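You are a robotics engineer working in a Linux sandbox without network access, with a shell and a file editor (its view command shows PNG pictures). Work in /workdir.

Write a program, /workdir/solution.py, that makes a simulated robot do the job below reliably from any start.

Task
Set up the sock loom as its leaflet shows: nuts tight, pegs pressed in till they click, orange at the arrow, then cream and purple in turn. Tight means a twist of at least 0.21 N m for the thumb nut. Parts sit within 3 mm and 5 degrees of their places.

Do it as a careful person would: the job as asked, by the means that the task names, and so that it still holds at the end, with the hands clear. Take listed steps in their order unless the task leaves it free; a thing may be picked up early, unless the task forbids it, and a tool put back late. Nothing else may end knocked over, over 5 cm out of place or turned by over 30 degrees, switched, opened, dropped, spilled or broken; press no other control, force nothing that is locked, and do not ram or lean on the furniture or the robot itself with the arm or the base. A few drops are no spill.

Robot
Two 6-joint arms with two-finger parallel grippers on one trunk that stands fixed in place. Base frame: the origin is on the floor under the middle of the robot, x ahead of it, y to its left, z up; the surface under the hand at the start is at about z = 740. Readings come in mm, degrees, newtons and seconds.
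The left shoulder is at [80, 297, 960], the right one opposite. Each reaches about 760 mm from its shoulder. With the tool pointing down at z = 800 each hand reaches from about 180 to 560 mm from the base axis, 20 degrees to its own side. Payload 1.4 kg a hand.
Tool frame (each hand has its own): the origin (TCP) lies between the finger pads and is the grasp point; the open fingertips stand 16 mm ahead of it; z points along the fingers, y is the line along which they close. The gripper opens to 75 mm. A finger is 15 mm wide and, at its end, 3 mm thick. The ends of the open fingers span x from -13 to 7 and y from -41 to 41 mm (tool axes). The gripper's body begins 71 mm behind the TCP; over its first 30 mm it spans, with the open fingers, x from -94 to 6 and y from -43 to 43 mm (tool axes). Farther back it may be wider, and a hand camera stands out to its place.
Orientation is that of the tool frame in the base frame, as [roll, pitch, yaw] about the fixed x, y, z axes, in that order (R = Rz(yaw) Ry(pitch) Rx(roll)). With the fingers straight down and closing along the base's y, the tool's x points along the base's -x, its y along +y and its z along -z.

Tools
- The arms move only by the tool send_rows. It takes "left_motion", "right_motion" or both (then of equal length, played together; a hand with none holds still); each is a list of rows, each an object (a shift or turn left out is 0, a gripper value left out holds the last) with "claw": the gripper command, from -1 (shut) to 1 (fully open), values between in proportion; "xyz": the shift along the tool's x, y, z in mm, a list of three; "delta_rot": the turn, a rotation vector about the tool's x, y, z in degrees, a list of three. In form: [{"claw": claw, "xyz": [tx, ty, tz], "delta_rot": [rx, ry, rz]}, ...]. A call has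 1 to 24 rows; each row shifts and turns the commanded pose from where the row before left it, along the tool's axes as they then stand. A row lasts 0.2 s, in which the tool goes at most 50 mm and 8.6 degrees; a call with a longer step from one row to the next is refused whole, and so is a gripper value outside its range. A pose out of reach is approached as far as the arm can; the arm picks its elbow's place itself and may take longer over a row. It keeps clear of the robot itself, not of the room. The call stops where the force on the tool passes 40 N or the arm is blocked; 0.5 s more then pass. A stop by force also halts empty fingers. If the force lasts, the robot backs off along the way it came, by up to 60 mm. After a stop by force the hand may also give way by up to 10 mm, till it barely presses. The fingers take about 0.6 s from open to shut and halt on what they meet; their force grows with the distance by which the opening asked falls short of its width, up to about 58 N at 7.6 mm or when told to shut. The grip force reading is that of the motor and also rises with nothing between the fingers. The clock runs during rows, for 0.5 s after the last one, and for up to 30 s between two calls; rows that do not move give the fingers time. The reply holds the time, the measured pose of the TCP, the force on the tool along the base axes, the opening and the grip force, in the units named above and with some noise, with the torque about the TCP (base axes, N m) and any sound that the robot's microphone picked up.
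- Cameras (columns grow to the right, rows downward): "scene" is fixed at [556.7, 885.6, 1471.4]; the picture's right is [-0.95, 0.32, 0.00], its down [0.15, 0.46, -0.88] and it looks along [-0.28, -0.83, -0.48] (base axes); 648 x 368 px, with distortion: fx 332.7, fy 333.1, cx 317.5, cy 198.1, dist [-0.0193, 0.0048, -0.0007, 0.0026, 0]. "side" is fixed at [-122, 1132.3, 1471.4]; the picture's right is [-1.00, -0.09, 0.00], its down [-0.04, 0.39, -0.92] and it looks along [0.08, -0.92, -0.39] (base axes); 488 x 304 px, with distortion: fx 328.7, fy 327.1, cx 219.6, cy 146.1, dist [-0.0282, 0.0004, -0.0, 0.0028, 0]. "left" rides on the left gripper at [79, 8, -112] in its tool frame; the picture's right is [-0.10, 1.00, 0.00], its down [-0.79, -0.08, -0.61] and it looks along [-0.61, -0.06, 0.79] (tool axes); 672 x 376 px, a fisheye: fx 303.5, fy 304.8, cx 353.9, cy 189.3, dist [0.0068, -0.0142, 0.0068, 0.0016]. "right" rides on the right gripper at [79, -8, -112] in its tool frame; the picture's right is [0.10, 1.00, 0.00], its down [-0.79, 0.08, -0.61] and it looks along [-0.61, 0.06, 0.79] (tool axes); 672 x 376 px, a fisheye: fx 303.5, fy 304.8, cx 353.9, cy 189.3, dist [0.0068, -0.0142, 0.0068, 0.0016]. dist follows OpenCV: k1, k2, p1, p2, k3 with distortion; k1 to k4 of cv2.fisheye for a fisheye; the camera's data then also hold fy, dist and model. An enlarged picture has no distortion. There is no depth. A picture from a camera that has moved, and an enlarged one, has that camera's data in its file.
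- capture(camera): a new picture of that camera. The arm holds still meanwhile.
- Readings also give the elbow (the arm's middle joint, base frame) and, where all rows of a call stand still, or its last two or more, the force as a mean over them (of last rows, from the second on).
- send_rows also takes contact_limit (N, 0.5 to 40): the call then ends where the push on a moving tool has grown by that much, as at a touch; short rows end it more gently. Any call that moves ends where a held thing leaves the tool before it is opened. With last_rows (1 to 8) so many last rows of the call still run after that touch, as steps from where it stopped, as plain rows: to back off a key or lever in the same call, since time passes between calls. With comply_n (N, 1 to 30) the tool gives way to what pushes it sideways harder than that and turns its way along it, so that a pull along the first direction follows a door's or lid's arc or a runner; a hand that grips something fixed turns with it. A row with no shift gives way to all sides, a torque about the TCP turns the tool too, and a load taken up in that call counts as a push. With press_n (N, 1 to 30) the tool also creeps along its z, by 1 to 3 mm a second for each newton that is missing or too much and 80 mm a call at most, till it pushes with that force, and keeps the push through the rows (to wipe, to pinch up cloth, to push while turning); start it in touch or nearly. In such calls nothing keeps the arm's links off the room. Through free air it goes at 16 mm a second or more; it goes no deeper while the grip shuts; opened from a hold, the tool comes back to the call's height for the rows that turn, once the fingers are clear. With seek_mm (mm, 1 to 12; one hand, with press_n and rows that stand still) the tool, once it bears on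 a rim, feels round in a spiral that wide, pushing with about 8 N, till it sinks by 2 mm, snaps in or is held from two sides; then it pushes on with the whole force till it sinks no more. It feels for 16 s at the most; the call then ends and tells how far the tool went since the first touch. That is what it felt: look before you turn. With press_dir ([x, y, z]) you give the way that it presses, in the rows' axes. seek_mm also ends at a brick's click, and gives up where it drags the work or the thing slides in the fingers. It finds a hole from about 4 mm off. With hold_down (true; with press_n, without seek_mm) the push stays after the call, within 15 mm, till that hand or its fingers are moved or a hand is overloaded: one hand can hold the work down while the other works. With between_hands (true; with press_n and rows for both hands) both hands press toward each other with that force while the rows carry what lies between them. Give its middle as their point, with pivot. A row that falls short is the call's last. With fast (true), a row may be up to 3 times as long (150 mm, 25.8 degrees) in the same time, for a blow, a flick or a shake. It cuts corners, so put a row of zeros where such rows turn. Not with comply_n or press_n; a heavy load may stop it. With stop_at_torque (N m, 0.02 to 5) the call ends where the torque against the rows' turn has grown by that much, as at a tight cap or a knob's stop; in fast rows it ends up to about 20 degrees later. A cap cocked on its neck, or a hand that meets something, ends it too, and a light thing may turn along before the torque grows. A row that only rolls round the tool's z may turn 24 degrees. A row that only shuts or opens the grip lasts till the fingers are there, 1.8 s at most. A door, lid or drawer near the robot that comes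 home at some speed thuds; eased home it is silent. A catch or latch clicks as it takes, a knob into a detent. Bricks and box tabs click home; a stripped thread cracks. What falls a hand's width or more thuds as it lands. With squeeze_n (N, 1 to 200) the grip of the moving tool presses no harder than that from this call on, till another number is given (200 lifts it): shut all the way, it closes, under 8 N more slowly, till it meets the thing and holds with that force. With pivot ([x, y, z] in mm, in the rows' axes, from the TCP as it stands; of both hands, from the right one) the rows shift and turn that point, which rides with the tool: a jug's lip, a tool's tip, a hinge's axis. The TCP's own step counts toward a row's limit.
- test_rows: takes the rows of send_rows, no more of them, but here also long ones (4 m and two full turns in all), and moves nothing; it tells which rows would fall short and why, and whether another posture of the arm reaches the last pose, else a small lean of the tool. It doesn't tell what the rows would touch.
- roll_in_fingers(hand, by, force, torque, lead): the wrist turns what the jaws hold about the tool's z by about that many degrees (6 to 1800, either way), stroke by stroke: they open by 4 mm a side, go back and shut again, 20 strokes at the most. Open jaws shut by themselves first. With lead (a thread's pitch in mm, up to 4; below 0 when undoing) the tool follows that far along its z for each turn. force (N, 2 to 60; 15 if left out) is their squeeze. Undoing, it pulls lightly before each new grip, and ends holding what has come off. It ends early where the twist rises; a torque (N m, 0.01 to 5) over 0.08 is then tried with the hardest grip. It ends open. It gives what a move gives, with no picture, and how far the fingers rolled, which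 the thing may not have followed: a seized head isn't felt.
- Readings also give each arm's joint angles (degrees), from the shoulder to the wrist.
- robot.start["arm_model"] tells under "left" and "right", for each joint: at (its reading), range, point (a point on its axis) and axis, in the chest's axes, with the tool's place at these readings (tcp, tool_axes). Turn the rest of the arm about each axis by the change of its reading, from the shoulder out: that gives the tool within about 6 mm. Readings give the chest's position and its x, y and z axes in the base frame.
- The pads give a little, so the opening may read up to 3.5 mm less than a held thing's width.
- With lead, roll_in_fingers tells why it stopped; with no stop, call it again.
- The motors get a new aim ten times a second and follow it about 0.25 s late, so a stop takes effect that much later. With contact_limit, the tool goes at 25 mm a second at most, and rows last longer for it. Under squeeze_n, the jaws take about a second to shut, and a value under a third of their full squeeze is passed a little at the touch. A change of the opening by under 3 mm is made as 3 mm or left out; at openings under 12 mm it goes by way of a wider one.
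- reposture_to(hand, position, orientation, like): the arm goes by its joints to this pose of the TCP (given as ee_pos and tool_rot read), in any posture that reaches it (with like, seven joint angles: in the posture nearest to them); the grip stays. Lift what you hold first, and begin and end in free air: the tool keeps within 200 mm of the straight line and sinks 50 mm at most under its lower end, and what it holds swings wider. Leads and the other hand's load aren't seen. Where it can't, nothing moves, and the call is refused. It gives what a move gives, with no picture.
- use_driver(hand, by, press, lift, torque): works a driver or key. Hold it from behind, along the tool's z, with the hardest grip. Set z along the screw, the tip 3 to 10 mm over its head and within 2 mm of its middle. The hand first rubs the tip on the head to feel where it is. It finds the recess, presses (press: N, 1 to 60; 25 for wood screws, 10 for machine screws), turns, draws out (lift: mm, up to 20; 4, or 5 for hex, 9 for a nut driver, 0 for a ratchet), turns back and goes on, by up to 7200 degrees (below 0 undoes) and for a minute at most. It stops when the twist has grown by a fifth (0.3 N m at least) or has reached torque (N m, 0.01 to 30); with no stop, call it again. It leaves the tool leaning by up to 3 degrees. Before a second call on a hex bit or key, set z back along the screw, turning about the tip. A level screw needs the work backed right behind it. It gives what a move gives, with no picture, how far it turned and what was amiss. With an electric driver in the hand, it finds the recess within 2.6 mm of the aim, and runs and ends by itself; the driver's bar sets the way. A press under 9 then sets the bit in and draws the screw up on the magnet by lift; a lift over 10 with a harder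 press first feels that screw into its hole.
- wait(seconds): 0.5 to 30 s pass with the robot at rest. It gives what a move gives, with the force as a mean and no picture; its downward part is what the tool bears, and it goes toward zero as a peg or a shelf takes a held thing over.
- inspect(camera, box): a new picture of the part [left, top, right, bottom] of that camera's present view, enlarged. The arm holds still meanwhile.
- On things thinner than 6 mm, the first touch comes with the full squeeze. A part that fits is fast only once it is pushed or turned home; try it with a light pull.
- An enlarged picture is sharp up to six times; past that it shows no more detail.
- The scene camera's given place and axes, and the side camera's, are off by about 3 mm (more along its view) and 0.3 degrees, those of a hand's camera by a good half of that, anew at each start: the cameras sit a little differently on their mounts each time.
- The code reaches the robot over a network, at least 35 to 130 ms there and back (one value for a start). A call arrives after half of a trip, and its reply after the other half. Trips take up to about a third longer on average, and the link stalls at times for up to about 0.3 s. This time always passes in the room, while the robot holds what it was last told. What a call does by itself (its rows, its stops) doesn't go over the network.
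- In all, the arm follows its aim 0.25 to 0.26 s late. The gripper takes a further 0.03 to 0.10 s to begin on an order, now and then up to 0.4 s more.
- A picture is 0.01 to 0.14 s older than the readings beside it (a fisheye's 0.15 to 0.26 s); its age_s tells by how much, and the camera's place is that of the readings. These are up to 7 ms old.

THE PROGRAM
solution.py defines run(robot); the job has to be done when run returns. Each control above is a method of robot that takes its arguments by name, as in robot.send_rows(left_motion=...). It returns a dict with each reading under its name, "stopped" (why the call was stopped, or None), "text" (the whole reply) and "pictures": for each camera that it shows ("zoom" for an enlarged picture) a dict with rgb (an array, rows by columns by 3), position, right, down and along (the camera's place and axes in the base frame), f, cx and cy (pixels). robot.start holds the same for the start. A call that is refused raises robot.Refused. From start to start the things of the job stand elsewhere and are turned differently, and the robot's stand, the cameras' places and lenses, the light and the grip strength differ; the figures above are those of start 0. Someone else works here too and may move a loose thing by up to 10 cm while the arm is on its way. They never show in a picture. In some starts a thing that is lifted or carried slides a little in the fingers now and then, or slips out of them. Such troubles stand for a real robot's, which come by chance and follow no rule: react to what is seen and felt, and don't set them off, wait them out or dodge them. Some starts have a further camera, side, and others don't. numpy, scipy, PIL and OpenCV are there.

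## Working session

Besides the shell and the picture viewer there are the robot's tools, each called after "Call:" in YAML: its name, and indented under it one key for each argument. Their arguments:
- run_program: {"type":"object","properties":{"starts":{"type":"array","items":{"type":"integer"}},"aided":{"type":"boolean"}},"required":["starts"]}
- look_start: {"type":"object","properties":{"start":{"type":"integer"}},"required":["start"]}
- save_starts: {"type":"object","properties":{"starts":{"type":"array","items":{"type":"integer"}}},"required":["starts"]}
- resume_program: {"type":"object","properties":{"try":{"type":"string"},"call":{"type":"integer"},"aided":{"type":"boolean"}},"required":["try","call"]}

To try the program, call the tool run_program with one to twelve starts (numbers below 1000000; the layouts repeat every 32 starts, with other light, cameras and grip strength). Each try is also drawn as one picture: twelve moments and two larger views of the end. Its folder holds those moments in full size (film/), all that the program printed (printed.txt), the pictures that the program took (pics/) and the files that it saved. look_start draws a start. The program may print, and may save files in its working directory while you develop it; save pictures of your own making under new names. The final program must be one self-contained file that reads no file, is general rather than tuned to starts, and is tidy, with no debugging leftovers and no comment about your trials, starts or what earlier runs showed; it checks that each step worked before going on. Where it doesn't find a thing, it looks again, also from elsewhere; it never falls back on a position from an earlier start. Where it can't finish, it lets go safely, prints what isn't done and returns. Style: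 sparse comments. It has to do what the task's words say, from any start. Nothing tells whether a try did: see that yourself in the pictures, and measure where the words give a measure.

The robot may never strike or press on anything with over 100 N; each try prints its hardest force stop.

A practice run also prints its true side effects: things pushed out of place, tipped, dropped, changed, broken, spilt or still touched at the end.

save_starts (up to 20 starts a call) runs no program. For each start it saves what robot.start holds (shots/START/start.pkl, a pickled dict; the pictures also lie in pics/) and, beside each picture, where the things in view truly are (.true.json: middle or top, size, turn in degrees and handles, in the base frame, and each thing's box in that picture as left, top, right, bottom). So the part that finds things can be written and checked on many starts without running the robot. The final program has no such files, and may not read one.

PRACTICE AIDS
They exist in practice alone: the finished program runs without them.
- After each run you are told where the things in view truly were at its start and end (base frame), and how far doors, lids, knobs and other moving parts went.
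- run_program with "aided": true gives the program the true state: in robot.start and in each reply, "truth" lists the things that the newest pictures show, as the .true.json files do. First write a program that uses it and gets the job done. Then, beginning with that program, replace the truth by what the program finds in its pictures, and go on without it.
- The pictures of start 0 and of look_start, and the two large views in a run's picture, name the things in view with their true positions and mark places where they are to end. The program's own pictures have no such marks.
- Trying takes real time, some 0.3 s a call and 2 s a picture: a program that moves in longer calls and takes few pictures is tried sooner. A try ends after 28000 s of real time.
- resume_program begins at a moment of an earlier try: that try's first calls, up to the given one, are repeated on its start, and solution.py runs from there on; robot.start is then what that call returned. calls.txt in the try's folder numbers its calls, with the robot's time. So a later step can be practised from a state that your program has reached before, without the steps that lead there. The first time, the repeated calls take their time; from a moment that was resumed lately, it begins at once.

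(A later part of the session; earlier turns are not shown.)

```bash
cd /workdir && cat src/a_kin.py src/b_world.py
```

```text
"""Sets up the sock loom: two bridges, two thumb nuts, then sixteen pegs, in the leaflet's order.

Lengths are mm and angles degrees. The scene frame has the base's axes and its origin under the loom's middle.
"""
import contextlib
import itertools
from collections import namedtuple

import cv2
import numpy as np
from numpy.linalg import norm
from scipy.spatial.transform import Rotation

UP = np.array([0.0, 0.0, 1.0])
DOWN = np.diag([-1.0, 1.0, -1.0])


class Trouble(Exception):
    """A step did not work; the caller looks again and retries."""


def unit(v):
    return np.asarray(v, float) / norm(v, axis=-1, keepdims=True)


def expm(v):
    return Rotation.from_rotvec(v).as_matrix()


def logm(R):
    return Rotation.from_matrix(R).as_rotvec()


def rot(axis, degrees):
    a = np.radians(np.asarray(degrees, float))
    i = 'xyz'.index(axis)
    j, k = (i + 1) % 3, (i + 2) % 3
    R = np.zeros(a.shape + (3, 3))
    R[..., i, i] = 1
    R[..., j, j] = R[..., k, k] = np.cos(a)
    R[..., j, k], R[..., k, j] = -np.sin(a), np.sin(a)
    return R


def apply(R, v):
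    return (R @ np.asarray(v, float)[..., None])[..., 0]


def place(p, R, points):
    return p[..., None, :] + points @ np.swapaxes(R, -1, -2)


def grid(*axes):
    return [g.ravel() for g in np.meshgrid(*[np.asarray(a, float) for a in axes], indexing='ij')]


def heading(v):
    return np.degrees(np.arctan2(v[..., 1], v[..., 0]))


def tool(yaw=0.0, lean=0.0, side=0.0):
    """Fingers down; a lean swings them towards yaw and lowers the camera, side tilts the closing line."""
    return rot('z', yaw) @ rot('x', side) @ rot('y', -np.asarray(lean, float)) @ DOWN


# ---------------------------------------------------------------- kinematics

SIDE = {'left': 1.0, 'right': -1.0}
Q_LO = np.array([-148.0, -88, 20, -88, 2, -118])
Q_HI = np.array([173.0, 118, 175, 88, 178, 118])
TCP = np.array([44.0, 0, 166.3])


def foot(hand):
    return np.array([60.0, 300 * SIDE[hand], 960])


def chain(hand, q):
    s = SIDE[hand]
    R0 = rot('z', -s * q[..., 0])
    R1 = R0 @ rot('y', q[..., 1])
    R2 = R1 @ rot('y', q[..., 2] - 90)
    R3 = R2 @ rot('y', q[..., 3] - 90)
    R4 = R3 @ rot('x', s * (q[..., 4] - 90))
    R = R4 @ rot('z', s * q[..., 5]) @ DOWN
    shoulder = foot(hand) + R0 @ [20.0, 0, 0]
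    elbow = shoulder + R1 @ [0, 0, 264.0]
    wrist = elbow + R2 @ [245.0, 0, 60]
    cuff = wrist + R3 @ [0, 0, -74.0]
    axes = [-s * R0[..., 2], R0[..., 1], R0[..., 1], R0[..., 1], s * R3[..., 0], s * R4[..., 2]]
    return cuff + R @ TCP, R, [foot(hand), shoulder, elbow, wrist, cuff, cuff], axes, (R1, R2, R3)


def fk(hand, q):
    return chain(hand, q)[:2]


def ik(hand, p, R):
    s = SIDE[hand]
    w = p - R @ TCP - foot(hand)
    yaw = heading(w)
    L = rot('z', -yaw) @ R @ DOWN
    pitch = np.arctan2(L[..., 0, 2], L[..., 2, 2])
    tilt = np.degrees(-np.arcsin(np.clip(L[..., 1, 2], -1, 1)))
    roll = np.degrees(np.arctan2(L[..., 1, 0], L[..., 1, 1]))
    x = np.hypot(w[..., 0], w[..., 1]) - 20 + 74 * np.sin(pitch)
    z = w[..., 2] + 74 * np.cos(pitch)
    upper, fore, d = 264.0, np.hypot(245, 60), np.hypot(x, z)
    bend = np.arccos(np.clip((d * d - upper ** 2 - fore ** 2) / (2 * upper * fore), -1, 1))
    q1 = np.degrees(np.arctan2(x, z) - np.arctan2(fore * np.sin(bend), upper + fore * np.cos(bend)))
    q2 = np.degrees(bend + np.arctan2(60, 245))
    return np.stack([-s * yaw, q1, q2, np.degrees(pitch) - q1 - q2 + 180, 90 + s * tilt, s * roll], -1)


def gravity(hand, q):
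    _, R, (_, shoulder, elbow, wrist, cuff, _), axes, _ = chain(hand, q)
    masses = [(1.2, (shoulder + elbow) / 2, 1), (1.0, (elbow + wrist) / 2, 2), (0.4, (wrist + cuff) / 2, 3),
              (0.9, cuff + R @ [10, 0, 50.0], 5)]
    torque = np.zeros(np.shape(q))
    for j, at in enumerate((shoulder, elbow, wrist, cuff, cuff), 1):
        arm = sum(0.0098 * mass * (centre - at) for mass, centre, last in masses if last >= j)
        torque[..., j] = arm[..., 0] * axes[j][..., 1] - arm[..., 1] * axes[j][..., 0]
    return torque


# The read pose is off the true one by joint errors (offset, sine, cosine, sag) and small link errors.
Q_MID = np.array([15.0, 35, 85, 50, 90, 0])
LOOM_GUESS = np.array([490.0, -140, 0])
ERROR_SD = np.r_[2.5, 1.5, 1.0, 0.01, 2.5, 2.5, 1.5, 0.4, 3.0, 2.5, 1.5, 0.5, 3.0, 2.0, 1.5, 1.2, 2.5, 1.0, 1.5, 2.0,
                 3.0, 0.3, 0.3, 2.0, 120, 120, 5, [0.7] * 3, [1.5] * 3, [0.3] * 3, [2.0] * 9]
ORIGIN, AT_TOOL = slice(24, 27), slice(30, 33)
BOARD_DRIFT = np.r_[np.zeros(24), 0.35, 0.35, 0, 0, 0, 0.03, np.zeros(15)]


def true_pose(hand, q, errors):
    a = np.radians(q - Q_MID)
    terms = np.stack([np.ones_like(a), np.sin(a), np.cos(a) - 1, gravity(hand, q)], -1)
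    shape = errors.shape[:-1]
    shift, lean, at_tool, twist, *at_links = np.moveaxis(errors[..., 24:].reshape(shape + (7, 3)), -2, 0)
    p, R, _, _, links = chain(hand, q + (terms * errors[..., :24].reshape(shape + (6, 4))).sum(-1))
    p = p + apply(R, at_tool) + sum(apply(L, d) for L, d in zip(links, at_links))
    lean = expm(np.radians(lean))
    return apply(lean, p - foot(hand)) + foot(hand) + shift - LOOM_GUESS, lean @ R @ expm(np.radians(twist))


# ---------------------------------------------------------------- the kit and the hand

TABLE_Z, MAT_Z, PLATE_Z, RACK_Z, RAIL_Z, STUD_Z = 740.0, 751.0, 759.0, 763.0, 771.0, 785.0


def mirrored(x0, x1, y0, y1, top):
    return [(x0, x1, y0, y1, top), (x0, x1, -y1, -y0, top)]


MAT = (-198.7, 138.9, -409, 409, MAT_Z)
RACKS = mirrored(-165.4, 113.4, 255, 340, RACK_Z)
RAILS = [(-50, -22, -140, 140, RAIL_Z), (22, 50, -140, 140, RAIL_Z)]
PLATES = mirrored(-50, 50, 140, 205, PLATE_Z) + mirrored(-22, 22, 107, 140, PLATE_Z)
BRACKETS = mirrored(-58, -30, 186, 213, PLATE_Z) + mirrored(30, 58, 186, 213, PLATE_Z)
GROUND = np.array([(-240, 500, -900, 450, TABLE_Z), MAT] + RACKS + RAILS + PLATES + BRACKETS, float)
BACKDROP = np.array([(168, 500, -450, 330, 815), (192, 500, -130, 330, 1080)], float)
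TRUNK = np.array([(-100, 160, -420, 420, 850)], float)  # the robot's plate, in the base frame
STUDS = np.array([(0, 173, STUD_Z), (0, -173, STUD_Z)])
RAIL_HOLES = np.array([(x, y, RAIL_Z) for x in (-33, 33) for y in range(90, -91, -30)])
RACK_HOLES = np.array([(x + 68 * k, s * y, RACK_Z) for s in (1, -1) for x, y in ((-145, 275), (-111, 320)) for k in range(4)])
HOLES = np.vstack([RAIL_HOLES, RACK_HOLES])


def lathe(*profile):
    t = np.radians(np.arange(0, 360, 15))
    return np.vstack([np.c_[r * np.cos(t), r * np.sin(t), np.full(len(t), z)] for z, r in profile])


def block(x0, x1, y0, y1, top, bottom):
    return np.stack(grid((x0, x1), (y0, y1), (bottom, top)), -1)


# Convex pieces. A peg's origin is its head's middle, with z towards the head; a bridge's is the top of its stud hole,
# with x towards its peg hole; a nut's is the middle of its top.
PEG_TIP, PEG_COLLAR, HEAD, HOLE_SPAN = -45.8, -35.8, 6.5, 54.0
SHAPES = {
    'peg': [lathe((PEG_TIP, 3), (-44.6, 4.05), (PEG_COLLAR, 4.05)), lathe((PEG_COLLAR, 7.5), (-33.3, 7.5), (-31.3, 5.85)),
            lathe((-31.3, 5.85), (-6.3, 5.5)), lathe((-6.3, 5.5), (-3.8, HEAD), (3.7, HEAD), (5.6, 4.2), (6.2, 0.3))],
    'bridge': [block(-26, 66, -21.5, 21.5, 0, -12)],
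    'nut': [lathe((-10, 13.85), (0, 13.85))]}


def beads(start, end, radius, count):
    return np.c_[np.linspace(start, end, count), np.full(count, radius)]


BEADS = {
    'peg': np.vstack([beads((0, 0, 0), (0, 0, -34), 7.2, 2), beads((0, 0, -7), (0, 0, -27), 5.8, 5), beads((0, 0, -42), 0, 4, 1)]),
    'bridge': np.vstack([beads((-20, y, -6), (60, y, -6), 6.5, 11) for y in (-15, 0, 15)]),
    'nut': np.c_[lathe((-7.5, 7))[::3], np.full(8, 7.5)]}


class Thing:
    def __init__(self, kind, colour, p, R, score=1.0, seen=1.0, refused=()):
        self.kind, self.colour, self.p, self.R = kind, colour, np.array(p, float), R
        self.score, self.seen, self.refused = score, seen, refused
        self.fixed, self.trust = False, 1

    def moved(self, p, R):
        return Thing(self.kind, self.colour, p, R, self.score, self.seen, self.refused)

    def swung(self, degrees):
        return self.moved(self.p, rot('y', degrees) @ self.R)

    def carried(self, p, R):
        return self.moved(p + R @ self.p, R @ self.R)

    def within(self, p, R):
        return self.moved(R.T @ (self.p - p), R.T @ self.R)

    def standing(self):
        return self.kind == 'peg' and self.R[2, 2] > 0.8

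    def at(self, *local):
        return self.p + self.R @ local

    def middle(self):
        return self.at(*{'peg': (0, 0, -19.8), 'bridge': (20, 0, -6), 'nut': (0, 0, -7)}[self.kind])

    def foot(self):
        return self.at(0, 0, {'peg': PEG_TIP, 'bridge': -12, 'nut': -15}[self.kind])

    def beads(self):
        return np.c_[place(self.p, self.R, BEADS[self.kind][:, :3]), BEADS[self.kind][:, 3]]


def floor_at(P):
    x, y = P[..., :1], P[..., 1:2]
    over = (x >= GROUND[:, 0]) & (x <= GROUND[:, 1]) & (y >= GROUND[:, 2]) & (y <= GROUND[:, 3])
    return np.where(over, GROUND[:, 4], TABLE_Z).max(-1)


def on_table(P, inset):
    return (P[..., 0] > -240 + inset) & (P[..., 0] < 172 - inset) & (P[..., 1] > -520 + inset) & (P[..., 1] < 450 - inset)


def rim(x0, x1, y0, y1, top):
    """Points along the free edges of a box's top, each with its outward normal."""
    corners = np.array([(x0, y0, top), (x1, y0, top), (x1, y1, top), (x0, y1, top)])
    for a, b in zip(corners, np.roll(corners, -1, 0)):
        out = np.cross(unit(b - a), UP)
        yield from (np.r_[P, out] for P in np.linspace(a, b, int(norm(b - a) / 8) + 2)[1:-1] if floor_at(P + 3 * out) < top)


EDGES = np.array([edge for box in RACKS + RAILS + PLATES[:2] + [MAT] for edge in rim(*box)])


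def box_gap(P, boxes):
    x, y, z = P[..., :1], P[..., 1:2], P[..., 2:]
    d = [np.maximum(boxes[:, 0] - x, x - boxes[:, 1]), np.maximum(boxes[:, 2] - y, y - boxes[:, 3]), z - boxes[:, 4]]
    outside = np.sqrt(sum(np.maximum(v, 0) ** 2 for v in d))
    return (outside + np.minimum(np.maximum(np.maximum(d[0], d[1]), d[2]), 0)).min(-1)


def bead_gap(P, things):
    studs = [beads(s - 3 * UP, s - 19 * UP, 3.5, 5) for s in STUDS]
    spheres = np.vstack(studs + [t.beads() for t in things])
    gap = np.full(P.shape[:-1], 40.0)
    low = P[..., 2] < spheres[:, 2].max() + 47
    if low.any():
        Q = P[low]
        near = spheres[np.all((spheres[:, :2] > Q[:, :2].min(0) - 47) & (spheres[:, :2] < Q[:, :2].max(0) + 47), 1)]
        squares = (Q ** 2).sum(1)[:, None] - 2 * Q @ near[:, :3].T + (near[:, :3] ** 2).sum(1)
        gap[low] = (np.sqrt(np.abs(squares)) - near[:, 3]).min(1, initial=40.0)
    return gap


def finger(heights):
    """Corners of the finger's cross-sections, with y measured outwards from its pad."""
    z = np.asarray(heights, float)
    back = np.interp(z, (-60, -51, -46, -33, 0, 16), (-97, -97, -75, -50, -20, -7))
    thick = np.interp(z, (-50, -12, 0, 16), (22, 7, 4.7, 2.5))
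    return np.vstack([np.c_[6 + (back - 6) * a, thick * b, z] for a in (0, 0.5, 1) for b in (0, 1)])


FINGER = finger((16, 11, 5, -2, -10, -21, -33, -46, -55))
HOUSING = np.vstack([block(-97, 6, -45, 45, -58, -100), block(-45, 6, -20, 20, -62, -100), block(73, 96, -20, 20, -103, -127)])


FINGER_OUTLINE = np.array([(6.3, 7.2, -13.7), (6.3, 5, -1.7), (6.3, 2.3, 14.3), (6.3, 0, 14.3), (-6.9, 0, 14.3), (-19.6, 0, -1.7)])


def hand_points(opening):
    sides = np.repeat([1, -1, 0], [len(FINGER), len(FINGER), len(HOUSING)])
    return np.vstack([FINGER, FINGER * [1, -1, 1], HOUSING]) + np.multiply.outer(opening, np.outer(sides, [0, 0.5, 0]))


def camera_mount(hand):
    s = SIDE[hand]
    axes = np.array([[-0.0975 * s, 0.9952, 0], [-0.7867, -0.077 * s, -0.6126], [-0.6097, -0.0597 * s, 0.7903]])
    return np.array([79.05, 7.77 * s, -112.4]), expm(logm(axes.T))
```

```bash
cd /workdir && cat src/c_view.py src/d_find.py
```

```text
# ---------------------------------------------------------------- pictures

MAT_HUE = np.array([-0.1, 0.05])
CONTRAST = np.array([[0.33, 1.5, 0.6], [0.33, 0, -1.2], [0.33, -1.5, 0.6]], np.float32)


def sample(image, uv):
    flat = np.asarray(uv, np.float32).reshape(-1, 2)
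    padded = np.pad(flat, ((0, -len(flat) % 512 + 512), (0, 0))).reshape(-1, 512, 2)
    out = cv2.remap(image, padded, None, cv2.INTER_LINEAR, borderMode=cv2.BORDER_REPLICATE)
    return out.reshape((-1,) + image.shape[2:])[:len(flat)].reshape(np.shape(uv)[:-1] + image.shape[2:])


def ramp(value, zero, one):
    return np.clip((value - zero) / (one - zero), 0, 1)


class View:
    def __init__(self, picture, mount, opening):
        self.rgb = cv2.GaussianBlur(picture['rgb'].astype(np.float32), (0, 0), 0.8)
        self.f, self.centre = picture['f'], np.array([picture['cx'], picture['cy']])
        self.pos, self.axes = mount
        free = np.zeros(self.rgb.shape[:2], np.uint8)
        free[3:-3, 3:-3] = 1
        pieces = [(finger(z) + [0, opening / 2, 0]) * [1, s, 1] for z in ((16, 0, -12), (-12, -33, -60)) for s in (1, -1)]
        for piece in pieces + [block(-97, 8, -62, 62, -60, -100)]:
            cv2.fillConvexPoly(free, cv2.convexHull(self.project(piece).astype(np.int32)), 0)
        self.free = cv2.erode(free, np.ones((int(self.f / 45) | 1,) * 2, np.uint8)).astype(np.float32)

    def balance(self, tint):
        """Takes the camera's colour cast from the mat, if enough of it shows, and returns it."""
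        logs = np.log(self.rgb + 8)
        hue = logs[..., ::2] - logs[..., 1:2] - MAT_HUE
        P = np.stack(grid(range(-195, 135, 8), range(-400, 400, 8), [MAT_Z]), -1)
        seen = sample(hue, self.project(P[self.sees(P) & (floor_at(P) == MAT_Z)]))
        seen = seen[(np.abs(seen).max(1, initial=0) < 0.2) & (seen[:, 0] - seen[:, 1] < 0.17)]
        tint = np.median(seen, 0) if len(seen) > 100 else tint
        red, blue = np.moveaxis((hue - tint + MAT_HUE).astype(np.float32), -1, 0)
        warm = red - blue
        self.like = {
            'purple': ramp(red + blue, 0.1, 0.45) * ramp(blue, 0, 0.12), 'orange': ramp(red, 0.4, 0.6) * ramp(blue, -0.3, -0.5),
            'cream': ramp(warm, -0.08, 0.03) * ramp(warm, 0.5, 0.35) * ramp(red + blue, 0.1, 0),
            'brass': np.maximum(ramp(blue, -0.5, -0.8) * ramp(red, 0.55, 0.4), ramp(self.rgb[..., :2].min(2), 225, 245)),
            'brown': ramp(red, 0.02, 0.12) * ramp(red + blue, -0.1, -0.03) * ramp(blue, 0.15, 0.03) * ramp(red, 0.7, 0.55)}
        return tint

    def scale(self, P):
        return self.f / max((P - self.pos) @ self.axes[:, 2], 30.0)

    def project(self, P):
        X = (P - self.pos) @ self.axes
        return X[..., :2] / np.maximum(X[..., 2:], 1.0) * self.f + self.centre

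    def sees(self, P):
        return sample(self.free, self.project(P)) > 0.99

    def on_plane(self, uv, z):
        d = (np.asarray(uv, float) - self.centre) / self.f
        ray = np.concatenate([d, np.ones(d.shape[:-1] + (1,))], -1) @ self.axes.T
        return self.pos + ray * ((z - self.pos[2]) / np.minimum(ray[..., 2:], -1e-3))


def pixel_jacobian(f, pos, axes, P, pivot):
    """Pixels of P, and how they move as P shifts and turns about pivot."""
    X = (P - pos) @ axes
    depth = np.maximum(X[:, 2], 30.0)
    uv = X[:, :2] / depth[:, None]
    D = np.zeros((len(P), 2, 3))
    D[:, 0, 0] = D[:, 1, 1] = 1
    D[:, :, 2] = -uv
    D = D * (f / depth)[:, None, None] @ axes.T
    return uv * f, np.concatenate([D, np.cross((P - pivot)[:, None], D)], 2)


def dark_spots(view):
    red = view.rgb[..., 0]
    size = int(np.clip(15 * view.f / max(view.pos[2] - RAIL_Z, 90), 15, 121)) | 1
    ground = cv2.morphologyEx(red, cv2.MORPH_CLOSE, np.ones((size, size), np.uint8))
    t = np.radians(np.arange(0, 360, 15))
    spots = []
    for level in (0.62, 0.75):
        for contour in cv2.findContours((red < level * ground).astype(np.uint8), cv2.RETR_LIST, cv2.CHAIN_APPROX_NONE)[0]:
            area = cv2.contourArea(contour)
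            if not 15 < area < size * size or len(contour) < 8:
                continue
            (x, y), (a, b), turn = cv2.fitEllipse(contour)
            known = any(np.hypot(x - s[0], y - s[1]) < a / 2 for s in spots)
            if known or abs(area / (np.pi * a * b / 4 + 1e-9) - 1) > 0.08 or a < 0.33 * b:
                continue
            pad = 3 + 0.08 * a
            ring = np.c_[(a / 2 + pad) * np.cos(t), (b / 2 + pad) * np.sin(t)] @ rot('z', turn)[:2, :2].T + [x, y]
            rim = sample(view.rgb, ring)
            inside = ring.min() > 0 and np.all(ring.max(0) < np.array(red.shape[::-1]) - 1)
            if inside and np.all(rim[:, 0] > 0.93 * rim[:, 2]) and rim[:, 0].min() > 0.55 * np.median(rim[:, 0]):
                spots.append((x, y, b))
    return np.array(spots).reshape(-1, 3)


def hole_misfit(view, seen, holes):
    """How the holes' pixels move with the camera, and how far off they are, both in units of their noise."""
    uv, J = pixel_jacobian(view.f, view.pos, view.axes, holes, view.pos)
    return -J.reshape(-1, 6) / 0.3, (seen - view.centre - uv).ravel() / 0.3


def edge_misfit(view, cov, reach):
    """The same for the top edges of the bright wood and the dark mat, where they are foreseen well enough."""
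    P, out = EDGES[:, :3], EDGES[:, 3:]
    sight = unit(view.pos - P)
    useful = view.sees(P) & (sight[:, 2] > 0.45) & ((P[:, 2] > MAT_Z) | ((sight * out).sum(1) < -0.05))
    P, out = P[useful], out[useful]
    uv, J = pixel_jacobian(view.f, view.pos, view.axes, P, view.pos)
    normals = unit(apply(J[..., :3], np.cross(UP, out)))[:, ::-1] * [1, -1]
    scale = (normals * apply(J[..., :3], out)).sum(1)
    J = -np.einsum('ij,ijk->ik', normals, J) / scale[:, None]
    t = np.arange(-reach - 0.4, reach + 0.41, 0.1)
    light = sample(view.rgb[..., 0], view.project(P[:, None] + t[:, None] * out[:, None])) + 14
    drop = (light[:, :-8] - light[:, 8:]) / light.max(1, keepdims=True) * np.where(P[:, 2:] > MAT_Z, 1, -1)
    k = drop.argmax(1)
    good = (drop.max(1) > 0.05 * np.abs(scale).clip(1, 3)) & (k > 0) & (k < drop.shape[1] - 1) & ((J @ cov * J).sum(1) < 2.5 ** 2)
    noise = np.hypot(0.5, 0.8 / scale)
    return (J / noise[:, None])[good], (t[k + 4] / noise)[good]


def match_holes(view, cov, spots):
    """Pairs dark spots with the kit's holes, growing each guess as far as one camera pose explains it."""
    info = np.linalg.inv(cov)

    def predict(d, P):
        pos = view.pos + d[:3]
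        uv, J = pixel_jacobian(view.f, pos, expm(d[3:]) @ view.axes, P, pos)
        return uv + view.centre, -J

    def fit(pairs, d, steps):
        seen, holes = np.array(pairs).T
        for _ in range(steps):
            uv, J = predict(d, HOLES[holes])
            J, r = J.reshape(-1, 6) / 0.3, (spots[seen, :2] - uv).ravel() / 0.3
            post = np.linalg.inv(info + J.T @ J)
            step = post @ (J.T @ r - info @ d)
            step /= max(1.0, norm(step[3:]) / 0.2)
            d = d + step
        return d, post, np.sum((r - J @ step) ** 2) + d @ info @ d

    def distances(d, post):
        uv, J = predict(d, HOLES)
        S = J @ post @ J.transpose(0, 2, 1)
        S = S + np.eye(2) * (0.6 + 0.05 * np.sqrt(S[:, 0, 0] + S[:, 1, 1]))[:, None, None] ** 2
        r = spots[:, None, :2] - uv
        m = np.einsum('ijk,jkl,ijl->ij', r, np.linalg.inv(S), r)
        m[:, (HOLES - view.pos - d[:3]) @ view.axes[:, 2] < 40] = np.inf
        return m, np.log(np.linalg.det(S))

    first = distances(np.zeros(6), cov)[0]
    guesses = []
    for i in np.argsort(1e3 * (first.min(1) > 16) - spots[:, 2])[::max(1, len(spots) // 5)]:
        for j in np.nonzero(first[i] < 16)[0]:
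            if any((i, j) in pairs for _, pairs in guesses):
                continue
            pairs, d = [(i, j)], np.zeros(6)
            while True:
                d, post, misfit = fit(pairs, d, 3 if len(pairs) < 3 else 1)
                m, spread = distances(d, post)
                m[[a for a, _ in pairs]] = m[:, [b for _, b in pairs]] = np.inf
                if misfit > 60 + 8 * len(pairs) or m.min() > 14:
                    break
                pairs.append(np.unravel_index(np.where(m <= 14, m + spread, np.inf).argmin(), m.shape))
            d, post, misfit = fit(pairs, d, 3)
            guesses.append((9 * len(pairs) - misfit / 2 + np.linalg.slogdet(post @ info)[1] / 2, pairs))
    guesses.sort(key=lambda g: -g[0])
    if not guesses or any(score > guesses[0][0] - 5 and not set(pairs) & set(guesses[0][1]) for score, pairs in guesses[1:]):
        return 0.0, []
    return guesses[0]


# ---------------------------------------------------------------- finding things

PEG_COLOURS = ('orange', 'purple', 'cream')
LEAST = {'orange': 0.42, 'purple': 0.42, 'cream': 0.6, 'brass': 0.55, 'brown': 0.5}


def outline(view, pieces, step):
    """Points along the silhouette of convex pieces, and their outward normals in the picture."""
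    hulls = []
    for P in pieces:
        uv = view.project(P)
        order = cv2.convexHull(uv.astype(np.float32), returnPoints=False)[:, 0]
        side = np.roll(uv[order], -1, 0) - uv[order]
        length = norm(side, axis=1) + 1e-9
        hulls.append((P[order], uv[order], side[:, ::-1] * [1, -1] / length[:, None], length))
    points, normals = [], []
    for P, _, out, length in hulls:
        ends = np.cumsum(length)
        along = np.arange(step / 2, min(ends[-1], 4000), step)
        k = np.searchsorted(ends, along)
        Q = P[k] + (np.roll(P, -1, 0) - P)[k] * (1 - (ends[k] - along) / length[k])[:, None]
        beside = view.project(Q) + 1.5 * out[k]
        bare = np.all([(beside @ n.T - (uv * n).sum(1)).max(1) > 0 for _, uv, n, _ in hulls], 0)
        points.append(Q[bare])
        normals.append(out[k][bare])
    return np.vstack(points), np.vstack(normals)


def find_edges(view, P, normals, reach, colour):
    """Along each normal: the offset of the likeliest edge of something of this colour, its strength and its sidedness."""
    t = np.arange(-int(reach) - 3, int(reach) + 4)
    uv = view.project(P)[:, None] + normals[:, None] * t[:, None]
    S, like = sample(view.rgb, uv) + 14, sample(view.like[colour], uv)
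    slope = norm((S[:, 2:] - S[:, :-2]) / S.mean(1, keepdims=True) @ CONTRAST, axis=2)
    before, here, after = slope[:, 1:-3], slope[:, 2:-2], slope[:, 3:-1]
    inside, outside = like[:, :-6], like[:, 6:]
    merit = here / (here + 0.1) * (here >= before) * (here > after) * (0.3 + inside) * (1.3 - 0.8 * outside)
    pick = np.arange(len(P)), (merit * np.exp(-0.5 * (t[3:-3] / reach) ** 2)).argmax(1)
    bulge = np.maximum(2 * here[pick] - before[pick] - after[pick], 1e-6)
    offset = t[3:-3][pick[1]] + np.clip(0.5 * (after[pick] - before[pick]) / bulge, -0.5, 0.5)
    return offset, ramp(here[pick], 0.015, 0.08) * (merit[pick] > 0), (inside - outside)[pick]


def trace(view, thing, shifts, turns, reaches):
    """Moves the thing's silhouette onto the picture's edges; the score is the share of it that finds them."""
    scale = view.scale(thing.middle())
    spread = np.zeros((6, 6))
    spread[:3, :3], spread[3:, 3:] = shifts, np.radians(turns)
    found, x = thing.moved(thing.p, thing.R), np.zeros(6)
    found.score = 0.0
    for reach in reaches:
        P, normals = outline(view, [place(found.p, found.R, s) for s in SHAPES[thing.kind]], max(1.5, 1.2 * scale))
        seen = view.sees(P)
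        found.seen = seen.mean() if len(P) else 0.0
        if found.seen < 0.4:
            return found
        P, normals, reach = P[seen], normals[seen], max(2.0, reach * scale)
        offset, strength, _ = find_edges(view, P, normals, reach, thing.colour)
        J = np.einsum('ij,ijk->ik', normals, pixel_jacobian(view.f, view.pos, view.axes, P, found.p)[1]) @ spread
        step, noise = np.zeros(6), max(0.7, 0.3 * scale)
        for width in (reach, reach / 2, reach / 3, reach / 4):
            weight = strength / (1 + ((offset - J @ step) / max(width, noise)) ** 2) ** 2 / (1.5 * noise) ** 2
            step = np.linalg.solve(J.T * weight @ J + np.eye(6), J.T * weight @ offset - x)
        x = x + step
        found.p, found.R = thing.p + (spread @ x)[:3], expm((spread @ x)[3:]) @ thing.R
    found.score = np.mean(strength * np.exp(-0.5 * ((offset - J @ step) / noise) ** 2))
    return found


def fit(view, thing, shift_sd, turn_sd, reaches=(5, 3, 2, 1.2, 0.8)):
    found = trace(view, thing, np.diag(shift_sd), np.diag(turn_sd), reaches)
    core = found.beads()[:, :3]
    core = core[view.sees(core)]
    found.score *= ramp(sample(view.like[thing.colour], view.project(core)).mean(), 0.15, 0.6) if len(core) else 0.0
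    return found


def peg_frame(towards_ball):
    z = unit(towards_ball)
    x = unit(np.cross([0.36, 0.48, 0.8], z))
    return np.array([x, np.cross(z, x), z]).T


def on_floor(view, uv, height):
    for z in (RAIL_Z, RACK_Z, PLATE_Z, MAT_Z, TABLE_Z):
        P = view.on_plane(uv, z + height)
        if floor_at(P) >= z:
            break
    return P


def bars(view, colours):
    """Middles, directions and colours of peg-sized bars in the picture, as seen from above."""
    corners = view.on_plane(np.argwhere(view.free[::24, ::24])[:, ::-1] * 24, MAT_Z + 7)[:, :2]
    low = np.clip(np.maximum(corners.min(0), view.pos[:2] - 300), (-260, -500), (100, 400))
    high = np.maximum(np.minimum(np.minimum(corners.max(0), view.pos[:2] + 300), (185, 470)), low + 60)
    X, Y = np.meshgrid(np.arange(low[0], high[0]), np.arange(low[1], high[1]))
    P = np.stack([X, Y, np.full(X.shape, MAT_Z + 7)], -1)
    uv = view.project(P)
    over_table = on_table(view.on_plane(uv, TABLE_Z + 7), -4)
    valid = (view.sees(P) & over_table & (unit(view.pos - P)[..., 2] > 0.6)).astype(np.float32)
    image = np.log(sample(view.rgb, uv) + 14) @ CONTRAST
    gx, gy = (cv2.Sobel(image, -1, a, 1 - a, scale=0.25) for a in (1, 0))
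    xx, xy, yy = (gx * gx).sum(2), (gx * gy).sum(2), (gy * gy).sum(2)
    likes = [sample(view.like[c], uv) * valid for c in colours]
    U, V = np.meshgrid(np.arange(-32, 33), np.arange(-32, 33))
    angles, best, which = np.radians(np.arange(0, 180, 9)), np.zeros(X.shape, np.float32), np.zeros(X.shape + (2,), int)
    for turn, a in enumerate(angles):
        c, s = float(np.cos(a)), float(np.sin(a))
        along, across = U * c + V * s, V * c - U * s

        def mean(values, mask):
            return cv2.filter2D(values, -1, mask.astype(np.float32) / mask.sum(), borderType=cv2.BORDER_CONSTANT)

        def edges(i, j):
            slope = np.sqrt(np.abs(xx * i * i + 2 * xy * i * j + yy * j * j)) - 0.5 * np.sqrt(np.abs(xx * j * j - 2 * xy * i * j + yy * i * i))
            return cv2.dilate(slope.clip(0) / (slope.clip(0) + 0.06) * valid, np.ones((3, 3), np.uint8))

        flank, end = edges(-s, c), edges(c, s)
        flanks = np.minimum(*[mean(flank, (np.abs(along) < 20) & (np.abs(across - d) < 0.8)) for d in (6, -6)])
        ends = np.minimum(*[mean(end, (np.abs(along - d) < 1.5) & (np.abs(across) < 3)) for d in (26, -26)])
        for colour, like in enumerate(likes):
            score = (flanks + 0.5 * ends) * mean(like, (np.abs(along) < 24) & (np.abs(across) < 3.5))
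            which[score > best] = turn, colour
            best = np.maximum(best, score)
    peaks = np.argwhere((best > 0.4) & (best == cv2.dilate(best, np.ones((11, 11), np.uint8))))
    for i, j in sorted(peaks, key=lambda peak: -best[tuple(peak)])[:22]:
        a, colour = which[i, j]
        yield P[i, j], np.array([np.cos(angles[a]), np.sin(angles[a]), 0]), colours[colour]


def lying_peg(view, middle, way, colour):
    head, collar = on_floor(view, view.project(middle + 19 * way), HEAD), on_floor(view, view.project(middle - 15 * way), 7.5)
    return fit(view, Thing('peg', colour, head, peg_frame(head - collar)), (4, 4, 0.4), (1.5, 1.5, 10))


def tilted(view, level):
    """The thing as found lying level, unless it fits clearly better when propped up on something."""
    if not 0.7 * LEAST[level.colour] < level.score < 0.85:
        return level
    free = fit(view, level, (5, 5, 4), (14, 14, 8), (5, 3, 2, 1.2, 0.8))
    ray = (view.pos - free.middle()) / (view.pos - free.middle())[2]
    spheres = free.beads()
    free.p = free.p - ray * (box_gap(spheres[:, :3], GROUND) - spheres[:, 3] + 0.4).min()
    free = fit(view, free, (2, 2, 0.5), (6, 6, 4), (2, 1.2, 0.8))
    return free if free.score > level.score + 0.08 and norm(logm(free.R @ level.R.T)[:2]) < 0.6 else level


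def peg_in(hole, colour, score=1.0):
    return Thing('peg', colour, hole - PEG_COLLAR * UP, np.eye(3), score)


def standing_peg(view, hole):
    core = view.project(peg_in(hole, None).beads()[:7, :3])
    colour = next((c for c in PEG_COLOURS[:2] if sample(view.like[c], core).mean() > 0.5), 'cream')
    return peg_in(hole, colour, max(0.01, fit(view, peg_in(hole, colour), (0.8, 0.8, 1), (1, 1, 1), (2.5, 1.5, 1, 0.8)).score))


def blobs(view, colour, width, z):
    size = int(width * view.f / max(view.pos[2] - z, 100)) | 1
    mask = cv2.morphologyEx(((view.like[colour] > 0.5) * view.free).astype(np.uint8), cv2.MORPH_OPEN, np.ones((size, size), np.uint8))
    for contour in cv2.findContours(mask, cv2.RETR_EXTERNAL, cv2.CHAIN_APPROX_NONE)[0]:
        (x, y), (a, b), turn = cv2.minAreaRect(view.on_plane(contour[:, 0], z)[:, :2].astype(np.float32))
        if on_table(np.array([x, y]), 0):
            yield np.array([x, y, z]), max(a, b), min(a, b), turn + 90 * (b > a)


def lying_nut(view, middle):
    return fit(view, Thing('nut', 'brass', on_floor(view, view.project(middle), 10) + 5 * UP, np.eye(3)), (5, 5, 0.4), (1, 1, 1))


def lying_bridge(view, middle, turn):
    guess = Thing('bridge', 'brown', on_floor(view, view.project(middle), 6) + rot('z', turn) @ [-20, 0, 6], rot('z', turn))
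    found = tilted(view, fit(view, guess, (6, 6, 0.4), (1, 1, 8), (9, 6, 4, 2, 1.2, 0.8)))
    ways = [found, found.moved(found.at(40, 0, 0), found.R @ rot('z', 180))]
    return min(ways, key=lambda t: hole_shade(view, t.p, t.R, 3.8) + hole_shade(view, t.at(HOLE_SPAN, 0, 0), t.R, 4.2))


def lying_thing(view, kind, colour, middle, way):
    if kind == 'bridge':
        return lying_bridge(view, middle, heading(way))
    if kind == 'nut':
        return tilted(view, lying_nut(view, middle))
    return max((tilted(view, lying_peg(view, middle, s * way, colour)) for s in (1, -1)), key=lambda t: t.score)


def hole_shade(view, p, R, radius):
    """Brightness within a would-be hole against that round it."""
    inner, outer = (sample(view.rgb, view.project(place(p, R, lathe((0, r))))).mean() + 5 for r in (0.55 * radius, radius + 2.5))
    return inner / outer


def overlap(a, b):
    A, B = a.beads(), b.beads()
    return (A[:, None, 3] + B[:, 3] - norm(A[:, None, :3] - B[:, :3], axis=2)).max()


def alike(a, b):
    return a.colour == b.colour and norm(a.p - b.p) < 8


def lying_things(view, known):
    guesses = [(t.kind, t.colour, t.middle(), t.R[:, 2 if t.kind == 'peg' else 0]) for t in known]
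    guesses += [('peg', colour, middle, way) for middle, way, colour in bars(view, PEG_COLOURS)]
    for middle, length, width, _ in blobs(view, 'brass', 4, MAT_Z + 8):
        if 14 < width and length < 75:
            guesses.append(('nut', 'brass', middle, UP))
    for middle, length, width, turn in blobs(view, 'brown', 12, MAT_Z + 8):
        if 25 < width < 75 and 60 < length < 125:
            guesses.append(('bridge', 'brown', middle, rot('z', turn)[:, 0]))
    kept = []
    for thing in sorted((lying_thing(view, *guess) for guess in guesses), key=lambda t: -t.score * (1 + t.seen)):
        if any(t.colour == thing.colour and norm(t.middle() - thing.middle()) < 7 for t in known):
            credible = thing.score > LEAST[thing.colour] - 0.1 and thing.seen > 0.6
        else:
            credible = thing.score > LEAST[thing.colour] and thing.seen > 0.9
        if credible and on_table(thing.middle(), 3) and all(overlap(thing, other) < 5 for other in kept):
            kept.append(thing)
    return kept
```

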